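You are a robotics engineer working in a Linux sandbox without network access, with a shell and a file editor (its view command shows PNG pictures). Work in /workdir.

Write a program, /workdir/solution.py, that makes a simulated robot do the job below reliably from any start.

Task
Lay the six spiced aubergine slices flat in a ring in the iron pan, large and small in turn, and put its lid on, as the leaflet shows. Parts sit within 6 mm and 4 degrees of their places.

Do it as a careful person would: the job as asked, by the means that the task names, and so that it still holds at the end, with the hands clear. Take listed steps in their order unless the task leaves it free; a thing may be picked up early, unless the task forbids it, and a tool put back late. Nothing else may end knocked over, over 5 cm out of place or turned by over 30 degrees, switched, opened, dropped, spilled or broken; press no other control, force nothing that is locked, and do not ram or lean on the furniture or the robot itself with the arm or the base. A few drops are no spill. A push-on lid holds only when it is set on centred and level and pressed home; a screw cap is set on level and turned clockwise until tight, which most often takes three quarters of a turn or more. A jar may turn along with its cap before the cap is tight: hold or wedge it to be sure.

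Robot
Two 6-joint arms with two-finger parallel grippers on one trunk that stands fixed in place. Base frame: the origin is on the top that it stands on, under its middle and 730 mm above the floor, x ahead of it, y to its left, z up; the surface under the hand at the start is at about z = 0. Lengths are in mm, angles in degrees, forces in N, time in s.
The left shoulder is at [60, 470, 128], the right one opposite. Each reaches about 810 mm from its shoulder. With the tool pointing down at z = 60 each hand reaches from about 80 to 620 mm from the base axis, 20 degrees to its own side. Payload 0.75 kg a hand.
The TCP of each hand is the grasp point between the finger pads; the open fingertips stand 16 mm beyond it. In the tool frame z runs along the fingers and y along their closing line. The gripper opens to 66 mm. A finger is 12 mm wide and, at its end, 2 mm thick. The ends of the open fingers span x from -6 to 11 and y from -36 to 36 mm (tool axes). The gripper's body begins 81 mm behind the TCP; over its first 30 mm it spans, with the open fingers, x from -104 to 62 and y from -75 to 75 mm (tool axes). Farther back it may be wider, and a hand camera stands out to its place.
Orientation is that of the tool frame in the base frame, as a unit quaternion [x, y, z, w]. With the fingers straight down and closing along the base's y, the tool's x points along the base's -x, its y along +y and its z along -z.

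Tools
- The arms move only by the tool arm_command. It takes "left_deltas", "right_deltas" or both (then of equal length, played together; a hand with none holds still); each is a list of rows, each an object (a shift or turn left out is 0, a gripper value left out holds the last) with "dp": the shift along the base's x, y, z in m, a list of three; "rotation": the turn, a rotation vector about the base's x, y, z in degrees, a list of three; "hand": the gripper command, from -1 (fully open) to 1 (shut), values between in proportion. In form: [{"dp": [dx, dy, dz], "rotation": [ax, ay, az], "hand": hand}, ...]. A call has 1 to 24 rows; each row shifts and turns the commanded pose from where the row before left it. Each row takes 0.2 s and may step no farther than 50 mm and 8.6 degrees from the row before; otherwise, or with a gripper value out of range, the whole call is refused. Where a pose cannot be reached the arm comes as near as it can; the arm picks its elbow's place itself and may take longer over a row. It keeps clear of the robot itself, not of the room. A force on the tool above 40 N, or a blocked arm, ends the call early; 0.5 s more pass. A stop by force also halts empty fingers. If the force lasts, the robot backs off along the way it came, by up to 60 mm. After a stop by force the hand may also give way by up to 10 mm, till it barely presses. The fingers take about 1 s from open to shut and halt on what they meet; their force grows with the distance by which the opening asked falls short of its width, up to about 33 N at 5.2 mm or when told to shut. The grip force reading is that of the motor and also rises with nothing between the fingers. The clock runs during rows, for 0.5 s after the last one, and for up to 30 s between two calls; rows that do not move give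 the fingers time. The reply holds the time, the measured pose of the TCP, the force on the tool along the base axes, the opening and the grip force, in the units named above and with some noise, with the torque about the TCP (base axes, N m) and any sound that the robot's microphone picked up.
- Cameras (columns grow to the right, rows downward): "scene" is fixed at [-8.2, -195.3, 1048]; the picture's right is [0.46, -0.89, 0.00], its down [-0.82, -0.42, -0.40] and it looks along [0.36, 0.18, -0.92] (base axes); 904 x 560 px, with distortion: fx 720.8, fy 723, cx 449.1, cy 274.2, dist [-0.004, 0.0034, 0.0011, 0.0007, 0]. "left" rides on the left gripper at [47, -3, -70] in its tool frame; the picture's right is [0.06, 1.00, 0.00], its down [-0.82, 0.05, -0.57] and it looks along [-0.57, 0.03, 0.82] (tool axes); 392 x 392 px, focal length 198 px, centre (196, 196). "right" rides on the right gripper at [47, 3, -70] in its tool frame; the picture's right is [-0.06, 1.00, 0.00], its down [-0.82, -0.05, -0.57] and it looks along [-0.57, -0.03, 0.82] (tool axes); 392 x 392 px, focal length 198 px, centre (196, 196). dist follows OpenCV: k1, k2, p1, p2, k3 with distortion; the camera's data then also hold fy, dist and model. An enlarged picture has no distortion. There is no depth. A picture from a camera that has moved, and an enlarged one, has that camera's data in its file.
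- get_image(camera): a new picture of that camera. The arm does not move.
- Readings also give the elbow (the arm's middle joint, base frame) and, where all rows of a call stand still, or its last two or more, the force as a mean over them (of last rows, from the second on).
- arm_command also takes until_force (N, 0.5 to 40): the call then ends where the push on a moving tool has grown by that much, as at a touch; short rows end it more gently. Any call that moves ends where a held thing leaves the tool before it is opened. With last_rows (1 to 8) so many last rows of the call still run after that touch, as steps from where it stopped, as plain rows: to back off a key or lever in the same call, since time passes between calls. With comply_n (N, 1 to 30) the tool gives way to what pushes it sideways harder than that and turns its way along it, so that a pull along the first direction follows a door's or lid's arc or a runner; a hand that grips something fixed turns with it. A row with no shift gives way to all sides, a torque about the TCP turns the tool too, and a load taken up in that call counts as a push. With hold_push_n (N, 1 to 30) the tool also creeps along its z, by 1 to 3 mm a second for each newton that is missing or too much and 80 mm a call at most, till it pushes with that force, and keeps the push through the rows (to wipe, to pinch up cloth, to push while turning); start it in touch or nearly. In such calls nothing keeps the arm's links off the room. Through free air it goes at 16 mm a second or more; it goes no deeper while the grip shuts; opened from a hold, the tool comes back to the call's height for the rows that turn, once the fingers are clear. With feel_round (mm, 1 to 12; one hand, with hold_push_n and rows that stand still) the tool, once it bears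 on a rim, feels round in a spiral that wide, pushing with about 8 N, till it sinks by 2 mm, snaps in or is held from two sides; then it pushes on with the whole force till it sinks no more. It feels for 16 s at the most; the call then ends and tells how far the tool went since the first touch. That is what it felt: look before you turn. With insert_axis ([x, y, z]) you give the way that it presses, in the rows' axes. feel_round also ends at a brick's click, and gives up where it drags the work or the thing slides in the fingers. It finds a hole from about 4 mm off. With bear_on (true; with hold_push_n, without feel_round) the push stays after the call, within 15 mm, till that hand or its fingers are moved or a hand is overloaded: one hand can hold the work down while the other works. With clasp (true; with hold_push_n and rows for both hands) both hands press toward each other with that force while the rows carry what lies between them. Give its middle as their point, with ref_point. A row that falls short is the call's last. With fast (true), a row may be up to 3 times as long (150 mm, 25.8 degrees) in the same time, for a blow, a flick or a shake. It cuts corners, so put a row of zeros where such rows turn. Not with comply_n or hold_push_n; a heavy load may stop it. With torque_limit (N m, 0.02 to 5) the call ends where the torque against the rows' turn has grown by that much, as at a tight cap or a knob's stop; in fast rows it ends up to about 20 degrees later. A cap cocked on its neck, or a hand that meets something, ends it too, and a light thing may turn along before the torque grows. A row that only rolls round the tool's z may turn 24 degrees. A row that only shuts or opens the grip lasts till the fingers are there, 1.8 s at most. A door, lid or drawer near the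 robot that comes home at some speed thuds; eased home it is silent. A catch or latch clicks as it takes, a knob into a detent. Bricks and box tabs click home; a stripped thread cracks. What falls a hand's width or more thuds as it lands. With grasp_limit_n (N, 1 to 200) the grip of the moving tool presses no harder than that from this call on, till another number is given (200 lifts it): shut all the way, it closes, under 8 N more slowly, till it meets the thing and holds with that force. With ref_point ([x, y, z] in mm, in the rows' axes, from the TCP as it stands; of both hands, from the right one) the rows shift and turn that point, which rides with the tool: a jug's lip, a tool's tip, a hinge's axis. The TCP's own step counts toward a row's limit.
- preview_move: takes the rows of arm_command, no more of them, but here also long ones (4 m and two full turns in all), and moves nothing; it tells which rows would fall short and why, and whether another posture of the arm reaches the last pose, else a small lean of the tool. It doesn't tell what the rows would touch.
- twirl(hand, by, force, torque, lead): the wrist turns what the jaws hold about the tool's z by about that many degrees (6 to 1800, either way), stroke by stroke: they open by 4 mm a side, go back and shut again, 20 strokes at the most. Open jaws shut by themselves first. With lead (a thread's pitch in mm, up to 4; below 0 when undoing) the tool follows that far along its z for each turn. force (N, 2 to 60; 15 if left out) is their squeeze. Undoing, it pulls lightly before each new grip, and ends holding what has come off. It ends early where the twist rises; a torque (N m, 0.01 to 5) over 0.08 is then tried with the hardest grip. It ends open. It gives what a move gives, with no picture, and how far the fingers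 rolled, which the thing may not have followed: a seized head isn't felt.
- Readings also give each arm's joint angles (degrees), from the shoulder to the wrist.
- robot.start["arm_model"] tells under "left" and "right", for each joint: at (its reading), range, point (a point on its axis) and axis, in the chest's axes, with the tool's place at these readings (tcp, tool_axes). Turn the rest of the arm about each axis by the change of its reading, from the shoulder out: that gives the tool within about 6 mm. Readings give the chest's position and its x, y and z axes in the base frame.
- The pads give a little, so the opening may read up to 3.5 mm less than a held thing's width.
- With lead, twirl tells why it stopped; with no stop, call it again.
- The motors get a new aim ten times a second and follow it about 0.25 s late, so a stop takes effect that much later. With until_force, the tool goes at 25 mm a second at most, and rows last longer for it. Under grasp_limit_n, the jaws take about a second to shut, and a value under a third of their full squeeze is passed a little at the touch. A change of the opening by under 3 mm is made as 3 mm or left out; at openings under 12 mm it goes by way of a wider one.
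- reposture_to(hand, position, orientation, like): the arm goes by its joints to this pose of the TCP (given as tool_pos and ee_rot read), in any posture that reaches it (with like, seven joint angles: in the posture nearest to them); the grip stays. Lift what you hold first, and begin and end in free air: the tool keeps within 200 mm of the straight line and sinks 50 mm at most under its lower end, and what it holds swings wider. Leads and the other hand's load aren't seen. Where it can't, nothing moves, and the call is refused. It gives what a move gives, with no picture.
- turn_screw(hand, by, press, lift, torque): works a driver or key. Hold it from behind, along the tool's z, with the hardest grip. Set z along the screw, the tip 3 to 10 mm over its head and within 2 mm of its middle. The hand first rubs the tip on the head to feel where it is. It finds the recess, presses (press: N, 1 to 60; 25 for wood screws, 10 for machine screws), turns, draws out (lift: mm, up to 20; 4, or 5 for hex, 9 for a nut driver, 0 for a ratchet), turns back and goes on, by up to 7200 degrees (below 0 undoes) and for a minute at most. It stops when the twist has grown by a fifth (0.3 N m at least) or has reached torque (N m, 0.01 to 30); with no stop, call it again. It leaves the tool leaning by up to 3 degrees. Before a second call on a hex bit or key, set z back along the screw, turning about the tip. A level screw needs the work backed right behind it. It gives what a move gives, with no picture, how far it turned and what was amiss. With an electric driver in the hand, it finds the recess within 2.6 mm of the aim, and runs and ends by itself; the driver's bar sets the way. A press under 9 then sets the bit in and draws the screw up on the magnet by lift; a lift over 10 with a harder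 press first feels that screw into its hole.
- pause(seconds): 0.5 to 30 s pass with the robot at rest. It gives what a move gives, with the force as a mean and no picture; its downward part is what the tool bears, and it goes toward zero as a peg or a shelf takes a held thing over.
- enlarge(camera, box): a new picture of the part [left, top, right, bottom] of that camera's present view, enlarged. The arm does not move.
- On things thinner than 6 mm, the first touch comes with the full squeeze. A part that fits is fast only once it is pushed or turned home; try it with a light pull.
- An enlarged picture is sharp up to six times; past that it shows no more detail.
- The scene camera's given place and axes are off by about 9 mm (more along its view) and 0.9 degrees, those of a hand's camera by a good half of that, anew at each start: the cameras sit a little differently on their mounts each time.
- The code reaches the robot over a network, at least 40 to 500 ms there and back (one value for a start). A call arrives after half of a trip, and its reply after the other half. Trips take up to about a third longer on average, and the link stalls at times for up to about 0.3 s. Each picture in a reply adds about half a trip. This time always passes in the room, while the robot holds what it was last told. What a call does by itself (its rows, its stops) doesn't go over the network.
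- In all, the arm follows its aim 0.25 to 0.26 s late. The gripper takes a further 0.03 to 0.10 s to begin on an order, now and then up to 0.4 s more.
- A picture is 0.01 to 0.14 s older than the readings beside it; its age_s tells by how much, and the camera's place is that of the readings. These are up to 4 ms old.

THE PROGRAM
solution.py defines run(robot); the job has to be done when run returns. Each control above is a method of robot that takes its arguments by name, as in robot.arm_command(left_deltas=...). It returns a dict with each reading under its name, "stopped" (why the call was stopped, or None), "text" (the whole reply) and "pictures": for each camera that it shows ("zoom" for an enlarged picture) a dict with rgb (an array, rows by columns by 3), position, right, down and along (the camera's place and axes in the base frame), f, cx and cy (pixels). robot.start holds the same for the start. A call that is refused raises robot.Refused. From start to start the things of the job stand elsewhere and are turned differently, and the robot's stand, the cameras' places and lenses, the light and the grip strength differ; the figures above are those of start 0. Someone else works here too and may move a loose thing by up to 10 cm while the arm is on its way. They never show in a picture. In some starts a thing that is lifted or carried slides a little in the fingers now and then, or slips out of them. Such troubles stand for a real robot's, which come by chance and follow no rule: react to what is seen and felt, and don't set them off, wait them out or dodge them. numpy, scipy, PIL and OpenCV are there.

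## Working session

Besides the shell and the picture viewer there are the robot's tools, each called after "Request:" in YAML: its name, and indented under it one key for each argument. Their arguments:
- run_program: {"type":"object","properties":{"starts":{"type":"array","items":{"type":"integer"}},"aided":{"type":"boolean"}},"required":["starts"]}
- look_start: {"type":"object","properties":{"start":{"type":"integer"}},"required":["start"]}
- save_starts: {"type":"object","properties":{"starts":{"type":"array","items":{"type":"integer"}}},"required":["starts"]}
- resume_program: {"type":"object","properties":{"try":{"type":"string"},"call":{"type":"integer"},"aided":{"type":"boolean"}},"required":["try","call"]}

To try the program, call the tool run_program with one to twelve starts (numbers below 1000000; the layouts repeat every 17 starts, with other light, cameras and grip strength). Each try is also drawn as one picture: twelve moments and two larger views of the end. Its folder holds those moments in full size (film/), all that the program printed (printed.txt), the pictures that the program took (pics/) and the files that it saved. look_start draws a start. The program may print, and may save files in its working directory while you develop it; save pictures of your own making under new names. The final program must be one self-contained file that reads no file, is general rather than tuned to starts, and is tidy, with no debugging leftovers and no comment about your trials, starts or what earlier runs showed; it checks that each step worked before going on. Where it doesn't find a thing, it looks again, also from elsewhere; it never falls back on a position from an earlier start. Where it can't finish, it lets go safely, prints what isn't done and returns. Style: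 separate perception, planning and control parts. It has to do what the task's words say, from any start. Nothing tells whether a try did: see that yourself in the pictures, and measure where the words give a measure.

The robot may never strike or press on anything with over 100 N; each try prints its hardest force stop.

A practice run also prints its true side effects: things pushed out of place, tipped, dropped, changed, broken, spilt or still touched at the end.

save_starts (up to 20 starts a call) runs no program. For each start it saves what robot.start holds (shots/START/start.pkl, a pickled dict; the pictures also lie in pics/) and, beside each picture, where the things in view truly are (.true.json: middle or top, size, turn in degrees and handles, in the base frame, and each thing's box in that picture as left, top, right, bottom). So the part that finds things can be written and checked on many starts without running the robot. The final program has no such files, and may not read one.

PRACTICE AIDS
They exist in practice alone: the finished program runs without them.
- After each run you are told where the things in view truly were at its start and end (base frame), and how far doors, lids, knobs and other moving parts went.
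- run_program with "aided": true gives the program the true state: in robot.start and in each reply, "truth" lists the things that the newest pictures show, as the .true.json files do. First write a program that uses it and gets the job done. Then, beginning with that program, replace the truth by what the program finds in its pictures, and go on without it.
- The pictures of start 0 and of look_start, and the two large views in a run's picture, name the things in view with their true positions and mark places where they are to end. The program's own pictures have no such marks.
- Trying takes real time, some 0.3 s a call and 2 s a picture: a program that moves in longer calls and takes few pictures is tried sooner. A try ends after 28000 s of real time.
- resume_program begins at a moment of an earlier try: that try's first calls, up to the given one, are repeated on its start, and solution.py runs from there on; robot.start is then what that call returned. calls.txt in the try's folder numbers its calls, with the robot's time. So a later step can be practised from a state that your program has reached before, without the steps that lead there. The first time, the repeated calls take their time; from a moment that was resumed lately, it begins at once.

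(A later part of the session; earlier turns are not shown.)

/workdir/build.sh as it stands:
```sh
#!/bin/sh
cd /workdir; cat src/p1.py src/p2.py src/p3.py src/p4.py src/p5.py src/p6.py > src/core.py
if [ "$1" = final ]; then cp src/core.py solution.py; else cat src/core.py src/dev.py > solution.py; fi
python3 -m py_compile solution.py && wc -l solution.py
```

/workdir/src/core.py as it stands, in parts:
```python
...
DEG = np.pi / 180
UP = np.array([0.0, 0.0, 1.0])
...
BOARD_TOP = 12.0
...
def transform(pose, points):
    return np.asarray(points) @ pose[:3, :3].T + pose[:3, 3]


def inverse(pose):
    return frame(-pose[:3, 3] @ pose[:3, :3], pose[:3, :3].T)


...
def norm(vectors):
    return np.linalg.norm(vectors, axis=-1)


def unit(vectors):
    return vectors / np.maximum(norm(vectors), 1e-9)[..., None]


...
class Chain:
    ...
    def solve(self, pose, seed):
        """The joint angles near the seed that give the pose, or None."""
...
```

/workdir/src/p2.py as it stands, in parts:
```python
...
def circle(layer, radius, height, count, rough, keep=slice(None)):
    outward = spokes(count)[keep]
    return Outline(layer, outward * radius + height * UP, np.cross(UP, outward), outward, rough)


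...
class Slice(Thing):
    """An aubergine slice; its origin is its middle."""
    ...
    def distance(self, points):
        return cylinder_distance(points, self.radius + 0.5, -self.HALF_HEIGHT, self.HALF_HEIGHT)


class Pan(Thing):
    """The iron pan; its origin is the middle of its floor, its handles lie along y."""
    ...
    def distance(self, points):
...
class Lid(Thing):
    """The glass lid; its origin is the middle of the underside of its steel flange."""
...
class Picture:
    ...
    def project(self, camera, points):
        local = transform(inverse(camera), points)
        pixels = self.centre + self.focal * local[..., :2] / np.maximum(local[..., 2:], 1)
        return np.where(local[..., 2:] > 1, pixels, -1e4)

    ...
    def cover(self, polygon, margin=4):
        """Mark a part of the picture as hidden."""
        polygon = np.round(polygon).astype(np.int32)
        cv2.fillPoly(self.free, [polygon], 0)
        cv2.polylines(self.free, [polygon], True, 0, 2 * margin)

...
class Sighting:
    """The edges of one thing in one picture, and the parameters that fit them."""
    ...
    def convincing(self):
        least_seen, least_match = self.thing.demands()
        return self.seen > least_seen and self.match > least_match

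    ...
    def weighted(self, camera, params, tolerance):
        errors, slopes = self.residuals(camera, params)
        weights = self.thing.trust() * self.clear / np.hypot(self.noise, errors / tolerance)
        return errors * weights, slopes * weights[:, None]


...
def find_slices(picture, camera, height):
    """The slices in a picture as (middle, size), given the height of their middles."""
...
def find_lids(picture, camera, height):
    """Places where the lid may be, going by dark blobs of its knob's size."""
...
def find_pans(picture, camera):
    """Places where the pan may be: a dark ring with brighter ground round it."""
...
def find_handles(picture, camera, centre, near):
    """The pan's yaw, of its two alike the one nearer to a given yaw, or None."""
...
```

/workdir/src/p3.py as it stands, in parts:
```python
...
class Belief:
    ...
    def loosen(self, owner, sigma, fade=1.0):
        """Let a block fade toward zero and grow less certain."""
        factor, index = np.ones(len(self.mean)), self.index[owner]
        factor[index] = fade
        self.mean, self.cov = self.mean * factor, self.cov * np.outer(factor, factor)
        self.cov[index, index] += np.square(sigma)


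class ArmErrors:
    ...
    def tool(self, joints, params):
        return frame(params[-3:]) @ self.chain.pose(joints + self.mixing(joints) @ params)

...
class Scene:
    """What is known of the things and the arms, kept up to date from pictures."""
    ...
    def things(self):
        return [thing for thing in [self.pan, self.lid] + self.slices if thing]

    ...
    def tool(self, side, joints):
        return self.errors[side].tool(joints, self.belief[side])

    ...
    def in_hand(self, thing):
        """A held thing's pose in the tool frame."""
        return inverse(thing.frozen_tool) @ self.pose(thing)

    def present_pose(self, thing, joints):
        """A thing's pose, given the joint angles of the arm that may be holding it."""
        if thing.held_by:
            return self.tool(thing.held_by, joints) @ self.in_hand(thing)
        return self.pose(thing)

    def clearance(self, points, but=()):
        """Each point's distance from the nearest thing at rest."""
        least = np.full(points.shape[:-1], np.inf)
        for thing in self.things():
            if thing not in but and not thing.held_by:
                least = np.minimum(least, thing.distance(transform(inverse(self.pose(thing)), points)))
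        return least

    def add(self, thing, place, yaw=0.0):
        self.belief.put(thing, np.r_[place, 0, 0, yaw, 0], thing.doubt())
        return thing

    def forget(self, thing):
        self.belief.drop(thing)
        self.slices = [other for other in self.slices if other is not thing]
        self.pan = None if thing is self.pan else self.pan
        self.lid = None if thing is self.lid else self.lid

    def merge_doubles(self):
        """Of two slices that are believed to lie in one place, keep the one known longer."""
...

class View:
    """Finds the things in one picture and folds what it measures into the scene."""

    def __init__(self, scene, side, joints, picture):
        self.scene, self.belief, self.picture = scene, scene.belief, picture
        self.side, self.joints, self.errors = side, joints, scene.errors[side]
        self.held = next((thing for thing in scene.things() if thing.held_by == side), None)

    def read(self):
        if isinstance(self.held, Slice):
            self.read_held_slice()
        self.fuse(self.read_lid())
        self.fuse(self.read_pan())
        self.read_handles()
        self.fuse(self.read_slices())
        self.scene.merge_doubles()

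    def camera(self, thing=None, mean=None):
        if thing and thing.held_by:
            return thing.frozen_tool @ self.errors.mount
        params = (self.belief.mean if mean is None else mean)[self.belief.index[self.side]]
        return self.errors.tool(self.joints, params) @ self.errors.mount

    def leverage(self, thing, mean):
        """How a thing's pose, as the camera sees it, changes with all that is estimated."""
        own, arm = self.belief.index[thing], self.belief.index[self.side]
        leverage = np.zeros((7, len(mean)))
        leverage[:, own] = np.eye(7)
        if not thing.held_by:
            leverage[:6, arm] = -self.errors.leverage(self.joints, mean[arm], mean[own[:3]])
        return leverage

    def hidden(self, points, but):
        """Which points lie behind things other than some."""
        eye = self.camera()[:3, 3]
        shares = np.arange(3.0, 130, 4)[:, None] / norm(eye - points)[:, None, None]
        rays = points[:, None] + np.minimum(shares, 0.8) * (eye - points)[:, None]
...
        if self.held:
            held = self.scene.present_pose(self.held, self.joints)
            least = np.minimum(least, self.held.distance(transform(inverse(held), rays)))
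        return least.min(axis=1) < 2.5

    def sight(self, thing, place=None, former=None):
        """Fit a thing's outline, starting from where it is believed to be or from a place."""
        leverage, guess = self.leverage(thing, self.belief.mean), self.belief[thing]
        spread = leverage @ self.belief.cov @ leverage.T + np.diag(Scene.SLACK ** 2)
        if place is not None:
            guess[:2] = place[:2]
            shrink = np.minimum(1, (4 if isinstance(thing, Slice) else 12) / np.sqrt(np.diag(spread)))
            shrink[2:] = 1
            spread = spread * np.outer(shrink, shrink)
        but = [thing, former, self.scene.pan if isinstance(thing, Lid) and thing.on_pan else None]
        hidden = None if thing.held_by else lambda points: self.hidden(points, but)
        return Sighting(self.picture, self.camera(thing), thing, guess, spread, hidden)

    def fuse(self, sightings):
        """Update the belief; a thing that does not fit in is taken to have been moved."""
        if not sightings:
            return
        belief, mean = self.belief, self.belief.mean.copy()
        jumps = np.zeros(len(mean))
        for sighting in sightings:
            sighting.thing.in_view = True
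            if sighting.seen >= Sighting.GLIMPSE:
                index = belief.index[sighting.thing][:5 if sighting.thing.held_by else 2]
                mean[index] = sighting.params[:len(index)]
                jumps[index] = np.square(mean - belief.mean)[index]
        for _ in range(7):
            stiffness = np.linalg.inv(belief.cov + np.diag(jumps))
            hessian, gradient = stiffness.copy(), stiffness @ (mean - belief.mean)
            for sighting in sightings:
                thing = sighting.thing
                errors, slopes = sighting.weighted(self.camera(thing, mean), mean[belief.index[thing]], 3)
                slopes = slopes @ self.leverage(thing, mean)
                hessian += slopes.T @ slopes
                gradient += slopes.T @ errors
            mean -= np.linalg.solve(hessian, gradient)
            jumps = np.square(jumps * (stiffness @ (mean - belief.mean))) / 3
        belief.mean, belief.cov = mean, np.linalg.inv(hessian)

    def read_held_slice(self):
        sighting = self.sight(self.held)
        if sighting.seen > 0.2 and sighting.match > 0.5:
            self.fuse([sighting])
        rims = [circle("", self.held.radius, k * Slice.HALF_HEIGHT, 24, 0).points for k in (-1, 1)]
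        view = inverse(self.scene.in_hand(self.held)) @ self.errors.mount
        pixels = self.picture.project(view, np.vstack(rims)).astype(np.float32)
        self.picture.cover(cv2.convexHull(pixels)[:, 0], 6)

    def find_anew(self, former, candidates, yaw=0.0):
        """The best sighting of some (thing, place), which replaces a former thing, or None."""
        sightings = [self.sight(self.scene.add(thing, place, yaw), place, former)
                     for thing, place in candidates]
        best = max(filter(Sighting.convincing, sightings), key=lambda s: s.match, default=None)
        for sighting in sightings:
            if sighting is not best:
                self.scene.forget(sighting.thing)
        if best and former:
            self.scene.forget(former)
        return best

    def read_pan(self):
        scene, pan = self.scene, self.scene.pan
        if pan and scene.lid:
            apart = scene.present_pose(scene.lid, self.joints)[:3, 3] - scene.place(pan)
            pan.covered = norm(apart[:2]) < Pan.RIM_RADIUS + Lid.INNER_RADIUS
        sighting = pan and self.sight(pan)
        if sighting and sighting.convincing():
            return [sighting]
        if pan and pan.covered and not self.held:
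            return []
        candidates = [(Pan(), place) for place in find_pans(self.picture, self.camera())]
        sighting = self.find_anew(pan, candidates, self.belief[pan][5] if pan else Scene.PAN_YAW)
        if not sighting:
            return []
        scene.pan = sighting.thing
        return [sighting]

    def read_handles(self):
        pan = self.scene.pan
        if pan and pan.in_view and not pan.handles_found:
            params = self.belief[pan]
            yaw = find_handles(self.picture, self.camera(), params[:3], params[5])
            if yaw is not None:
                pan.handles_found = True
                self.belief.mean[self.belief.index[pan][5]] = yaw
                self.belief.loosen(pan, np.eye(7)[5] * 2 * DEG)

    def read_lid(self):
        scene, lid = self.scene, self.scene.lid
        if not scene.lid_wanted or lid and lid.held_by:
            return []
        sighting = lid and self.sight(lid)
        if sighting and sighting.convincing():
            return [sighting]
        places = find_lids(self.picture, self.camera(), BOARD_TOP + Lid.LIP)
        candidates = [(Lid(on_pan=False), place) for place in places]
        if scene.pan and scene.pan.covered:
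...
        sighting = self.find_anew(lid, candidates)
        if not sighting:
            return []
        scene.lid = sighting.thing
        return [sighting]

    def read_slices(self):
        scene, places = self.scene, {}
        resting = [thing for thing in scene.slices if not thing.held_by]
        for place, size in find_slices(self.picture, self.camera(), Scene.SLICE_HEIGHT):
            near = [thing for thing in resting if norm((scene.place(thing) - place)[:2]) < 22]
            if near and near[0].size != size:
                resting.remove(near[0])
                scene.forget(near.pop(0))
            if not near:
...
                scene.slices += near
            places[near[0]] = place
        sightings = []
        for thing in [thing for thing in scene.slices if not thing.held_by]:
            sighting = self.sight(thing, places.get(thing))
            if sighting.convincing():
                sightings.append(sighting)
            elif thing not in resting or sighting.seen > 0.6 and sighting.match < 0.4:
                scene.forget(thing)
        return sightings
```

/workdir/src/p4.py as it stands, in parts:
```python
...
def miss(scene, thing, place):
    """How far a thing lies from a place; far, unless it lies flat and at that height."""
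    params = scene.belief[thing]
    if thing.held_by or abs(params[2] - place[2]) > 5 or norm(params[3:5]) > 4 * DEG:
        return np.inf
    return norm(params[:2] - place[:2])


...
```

View /workdir/tmp/a.png

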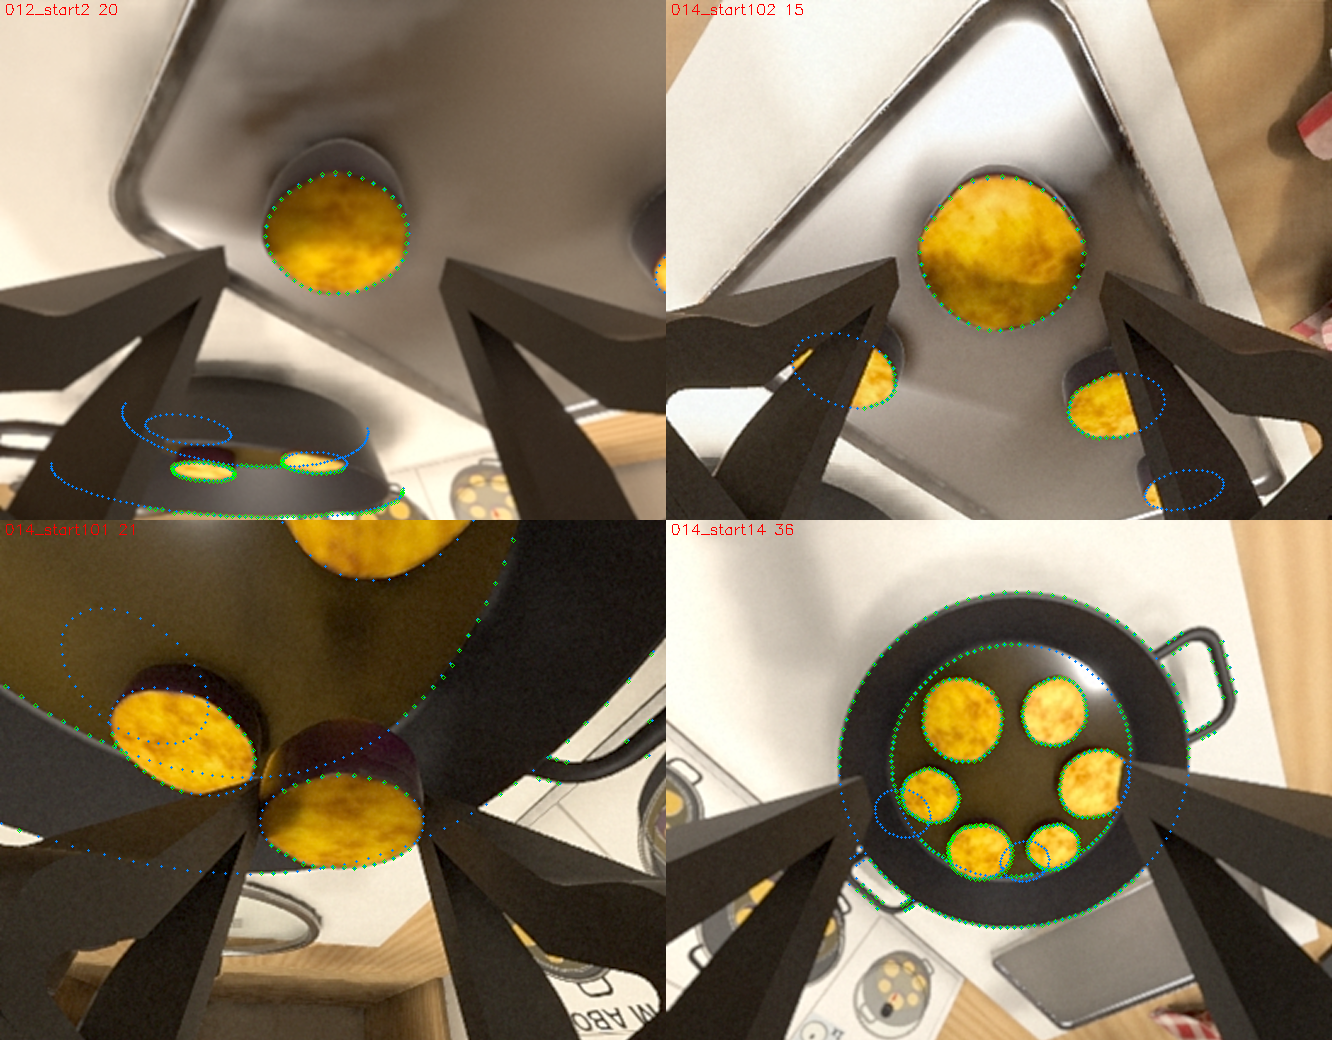

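```bash
cd /workdir && python3 - <<'E'
def sub(f,a,b,n=1):
    s=open(f).read(); assert s.count(a)>=1,(f,a); open(f,'w').write(s.replace(a,b) if n==0 else s.replace(a,b,n))
p2,p3,p4,p5,p6=[f'src/p{i}.py' for i in range(2,7)]
s=open(p3).read()
a=s.index("class View:")
s=s[:a]+'''class View:
    """Finds the things in one picture and folds what it measures into the scene."""

    # Things seen at a flatter angle than this are passed over.
    LEAST_STEEPNESS = 33 * DEG

    def __init__(self, scene, side, joints, picture):
        self.scene, self.belief, self.picture = scene, scene.belief, picture
        self.side, self.joints, self.errors = side, joints, scene.errors[side]
        self.held = next((thing for thing in scene.things() if thing.held_by == side), None)

    def read(self):
        if isinstance(self.held, Slice):
            self.read_held_slice()
        self.fuse(self.read_lid())
        self.fuse(self.read_pan())
        self.read_handles()
        self.fuse(self.read_slices())
        self.scene.merge_doubles()

    def camera(self, thing=None, mean=None):
        if thing and thing.held_by:
            return thing.frozen_tool @ self.errors.mount
        params = (self.belief.mean if mean is None else mean)[self.belief.index[self.side]]
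        return self.errors.tool(self.joints, params) @ self.errors.mount

    def faces(self, place):
        return unit(self.camera()[:3, 3] - place)[2] > np.sin(self.LEAST_STEEPNESS)

    def leverage(self, thing, mean):
        """How a thing's pose, as the camera sees it, changes with all that is estimated."""
        own, arm = self.belief.index[thing], self.belief.index[self.side]
        leverage = np.zeros((7, len(mean)))
        leverage[:, own] = np.eye(7)
        if not thing.held_by:
            leverage[:6, arm] = -self.errors.leverage(self.joints, mean[arm], mean[own[:3]])
        return leverage

    def spread(self, thing):
        """The covariance of a thing's pose as the camera sees it."""
        leverage = self.leverage(thing, self.belief.mean)
        return leverage @ self.belief.cov @ leverage.T

    def hidden(self, points, but):
        """Which points lie behind things other than some."""
        eye = self.camera()[:3, 3]
        shares = np.arange(3.0, 130, 4)[:, None] / norm(eye - points)[:, None, None]
        rays = points[:, None] + np.minimum(shares, 0.8) * (eye - points)[:, None]
        least = self.scene.clearance(rays, but)
        if self.held:
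            held = self.scene.present_pose(self.held, self.joints)
            least = np.minimum(least, self.held.distance(transform(inverse(held), rays)))
        return least.min(axis=1) < 2.5

    def sight(self, thing, place=None, former=None):
        """Fit a thing's outline, starting from where it is believed to be or from a place."""
        guess, spread = self.belief[thing], self.spread(thing) + np.diag(Scene.SLACK ** 2)
        if place is not None:
            guess[:2] = place[:2]
            spread[:2], spread[:, :2] = 0, 0
            spread[[0, 1], [0, 1]] = (4.0 if isinstance(thing, Slice) else 12.0) ** 2
        but = [thing, former, self.scene.pan if isinstance(thing, Lid) and thing.on_pan else None]
        hidden = None if thing.held_by else lambda points: self.hidden(points, but)
        return Sighting(self.picture, self.camera(thing), thing, guess, spread, hidden)

    def best(self, sightings):
        return max(filter(Sighting.convincing, sightings), key=lambda s: s.match, default=None)

    def jumped(self, sighting):
        """Whether a thing is farther from its believed place than doubt can account for."""
        shift = (sighting.params - self.belief[sighting.thing])[:2]
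        spread = self.spread(sighting.thing)[:2, :2] + 0.5 ** 2 * np.eye(2)
        return sighting.seen >= Sighting.GLIMPSE and shift @ np.linalg.solve(spread, shift) > 12

    def fuse(self, sightings):
        """Update the belief; a thing that does not fit in is taken to have been moved."""
        if not sightings:
            return
        belief, mean = self.belief, self.belief.mean.copy()
        for sighting in sightings:
            sighting.thing.in_view = True
            if sighting.thing.held_by or self.jumped(sighting):
                index = belief.index[sighting.thing][:5 if sighting.thing.held_by else 2]
                mean[index] = sighting.params[:len(index)]
        jumps = np.square(mean - belief.mean)
        for tolerance in (30, 10, 3, 3, 3, 3, 3):
            stiffness = np.linalg.inv(belief.cov + np.diag(jumps))
            hessian, gradient = stiffness.copy(), stiffness @ (mean - belief.mean)
            for sighting in sightings:
                thing = sighting.thing
                errors, slopes = sighting.weighted(
                    self.camera(thing, mean), mean[belief.index[thing]], tolerance)
                slopes = slopes @ self.leverage(thing, mean)
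                hessian += slopes.T @ slopes
                gradient += slopes.T @ errors
            mean -= np.linalg.solve(hessian, gradient)
            jumps = np.square(jumps * (stiffness @ (mean - belief.mean))) / 3
        belief.mean, belief.cov = mean, np.linalg.inv(hessian)

    def read_held_slice(self):
        sighting = self.sight(self.held)
        if sighting.seen > 0.2 and sighting.match > 0.5:
            self.fuse([sighting])
        rims = [circle("", self.held.radius, k * Slice.HALF_HEIGHT, 24, 0).points for k in (-1, 1)]
        view = inverse(self.scene.in_hand(self.held)) @ self.errors.mount
        pixels = self.picture.project(view, np.vstack(rims)).astype(np.float32)
        self.picture.cover(cv2.convexHull(pixels)[:, 0], 6)

    def read_pan(self):
        scene, pan = self.scene, self.scene.pan
        if pan and scene.lid:
            apart = scene.present_pose(scene.lid, self.joints)[:3, 3] - scene.place(pan)
            pan.covered = norm(apart[:2]) < Pan.RIM_RADIUS + Lid.INNER_RADIUS
        sighting = pan and self.faces(scene.place(pan)) and self.best([self.sight(pan)])
        if not sighting and not (pan and pan.covered and not self.held):
            sighting = self.find_pan()
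        if sighting and norm((sighting.params - self.belief[sighting.thing])[:2]) > 6:
            sighting.thing.handles_found &= not self.jumped(sighting)
        return [sighting] if sighting else []

    def find_pan(self):
        """Seek the pan anywhere in the picture, whichever way it is turned."""
        scene = self.scene
        places = list(filter(self.faces, find_pans(self.picture, self.camera())))
        if not places:
            return None
        pan = scene.pan or scene.add(Pan(), places[0], Scene.PAN_YAW)
        before, pan.handles_found, pan.covered = (pan.handles_found, pan.covered), False, False
        sighting = self.best([self.sight(pan, place) for place in places])
        if sighting:
            scene.pan = pan
        elif scene.pan:
            pan.handles_found, pan.covered = before
        else:
            scene.forget(pan)
        return sighting

    def read_handles(self):
        pan = self.scene.pan
        if pan and pan.in_view and not pan.handles_found:
            params = self.belief[pan]
            yaw = find_handles(self.picture, self.camera(), params[:3], params[5])
            if yaw is not None:
                pan.handles_found = True
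                self.belief.mean[self.belief.index[pan][5]] = yaw
                self.belief.loosen(pan, np.eye(7)[5] * 2 * DEG)

    def read_lid(self):
        scene, lid = self.scene, self.scene.lid
        if not scene.lid_wanted or lid and lid.held_by:
            return []
        sighting = lid and self.faces(scene.place(lid)) and self.best([self.sight(lid)])
        sighting = sighting or self.find_lid()
        return [sighting] if sighting else []

    def find_lid(self):
        """Seek the lid anywhere in the picture; what is found replaces what was believed."""
        scene, former = self.scene, self.scene.lid
        places = find_lids(self.picture, self.camera(), BOARD_TOP + Lid.LIP)
        candidates = [(Lid(on_pan=False), place) for place in places]
        if scene.pan and scene.pan.covered:
            candidates.append((Lid(on_pan=True), scene.place(scene.pan) + Pan.LID_SEAT * UP))
        candidates = [scene.add(lid, place) for lid, place in candidates if self.faces(place)]
        sighting = self.best([self.sight(lid, scene.place(lid), former) for lid in candidates])
        if sighting:
            candidates.remove(sighting.thing)
            candidates += [former] if former else []
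            scene.lid = sighting.thing
        for lid in candidates:
            scene.forget(lid)
        return sighting

    def read_slices(self):
        scene, places = self.scene, {}
        known = [thing for thing in scene.slices if not thing.held_by]
        for place, size in find_slices(self.picture, self.camera(), Scene.SLICE_HEIGHT):
            near = [thing for thing in known if norm((scene.place(thing) - place)[:2]) < 22]
            if not self.faces(place):
                continue
            if near and near[0].size != size:
                known.remove(near[0])
                scene.forget(near.pop(0))
            if not near:
                near = [scene.add(Slice(size, scene.all_slices_found), place)]
                scene.slices += near
            places[near[0]] = place
        sightings = []
        for thing in list(scene.slices):
            if not thing.held_by and (thing in places or self.faces(scene.place(thing))):
                sighting = self.sight(thing, places.get(thing))
                if sighting.convincing():
                    sightings.append(sighting)
                elif thing not in known or sighting.seen > 0.6 and sighting.match < 0.4:
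                    scene.forget(thing)
        return sightings


'''
open(p3,'w').write(s)
sub(p4,"norm(params[3:5]) > 4 * DEG","norm(params[3:5]) > 12 * DEG")
E
./build.sh; cd tmp; export OMP_NUM_THREADS=1 OPENBLAS_NUM_THREADS=1; (python3 pan.py '013*' '012_start[26]' > o1.txt 2>&1 &  python3 pan.py '014*' > o2.txt 2>&1; wait); cat o1.txt o2.txt
```

```text
1693 solution.py
012_start2 | lid 0.78 [-0.9  0.7] 0.74 [-0.7  0.7]
012_start6 | lid 0.76 [-2.8  0.6] 0.64 [-2.1  0.7] 0.79 [-2.9  0.7]
013_start10 | lid 0.63 [1.3 1.3] 0.75 [1.  0.8]
013_start3 | lid 0.86 [-0.4  0.8] 0.78 [-0.2  0.5]
013_start5 | lid 0.89 [-0.4  0.9] 0.77 [-0.3  0.7]
013_start7 | lid 0.72 [0.4 1.1] 0.80 [0.3 0.4] 0.80 [0.2 0.2]
013_start8 | lid 0.98 [-0.1  1.2] 0.89 [0.  1.3]
013_start9 | lid 0.83 [-0.2  0.4] 0.77 [-0.3  0.7]
014_start101 | lid 0.86 [-0.1  0.3] 0.85 [-0.1  0.2]
014_start102 | lid 0.75 [0.3 0. ]
014_start11 | lid 0.81 [0.5 0.3] 0.90 [0.4 0.1] 0.64 [0.8 1.9]
014_start12 | lid 0.87 [-0.2  0.4] 0.72 [-0.1  0.1]
014_start13 | lid 0.65 [0.9 0.6] 0.81 [0.3 0.4] 0.86 [0.2 0.1]
014_start14 | lid 0.86 [0.6 0.6] 0.77 [0.4 0.7]
014_start15 | lid 0.90 [0.  0.7] 0.79 [-0.   0.8]
014_start16 | lid 0.83 [0.2 0.9] 0.78 [0.2 0.7]
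```

```bash
cd /workdir; ls -d runs/00*; sed -n 1,25p tmp/replay0.py | cut -c1-200
```

```text
runs/002_start1
runs/003_start0
runs/004_start0
runs/005_start15
runs/005_start4
runs/006_start15
runs/007_start2
runs/007_start5
runs/008_start0
runs/009_start0
runs/009_start4
import sys,time,pickle; sys.path.insert(0,'tmp')
from lib import views
exec(open('src/p1.py').read()+open('src/p2.py').read()+open('src/p3.py').read())
np.set_printoptions(suppress=True,precision=1,linewidth=200)
def mk(start):
    errs={}
    for h in SIDES:
        ch=Chain(start['arm_model'][h],np.array(start['chest position']))
        errs[h]=ArmErrors(ch,ch.tool,Picture(start['pictures'][h]).read_camera)
        errs[h].calibrate(Picture(start['pictures'][h]),start[h+'_width'])
    sc=Scene(errs); sc.lid_wanted=True; return sc
SIGHT=[]
_f=View.fuse
def fuse(self,s): SIGHT.extend(s); _f(self,s)
View.fuse=fuse
def draw(shot,sc,h):
    im=cv2.resize(shot['rgb'],None,fx=1,fy=1).copy()
    for s in SIGHT:
        for m,c in zip(s.marks,s.clear): cv2.circle(im,(int(m[0]),int(m[1])),0 if c else 1,(0,255,255) if c else (255,0,0),-1)
    return im
if __name__=='__main__':
    run=sys.argv[1]; V=views(run); st0=pickle.load(open(run+'/log.pkl','rb'))[0][2]; sc=mk(st0); ims=[]
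    print({h:(e.mount[:3,3]-e.read_mount[:3,3],e.mount_match) for h,e in sc.errors.items()})
    V=[v for v in V[3:] if v[0] in SIDES]
    if len(sys.argv)>2: k=int(sys.argv[2]); V=V[k:]+V[:k]
```

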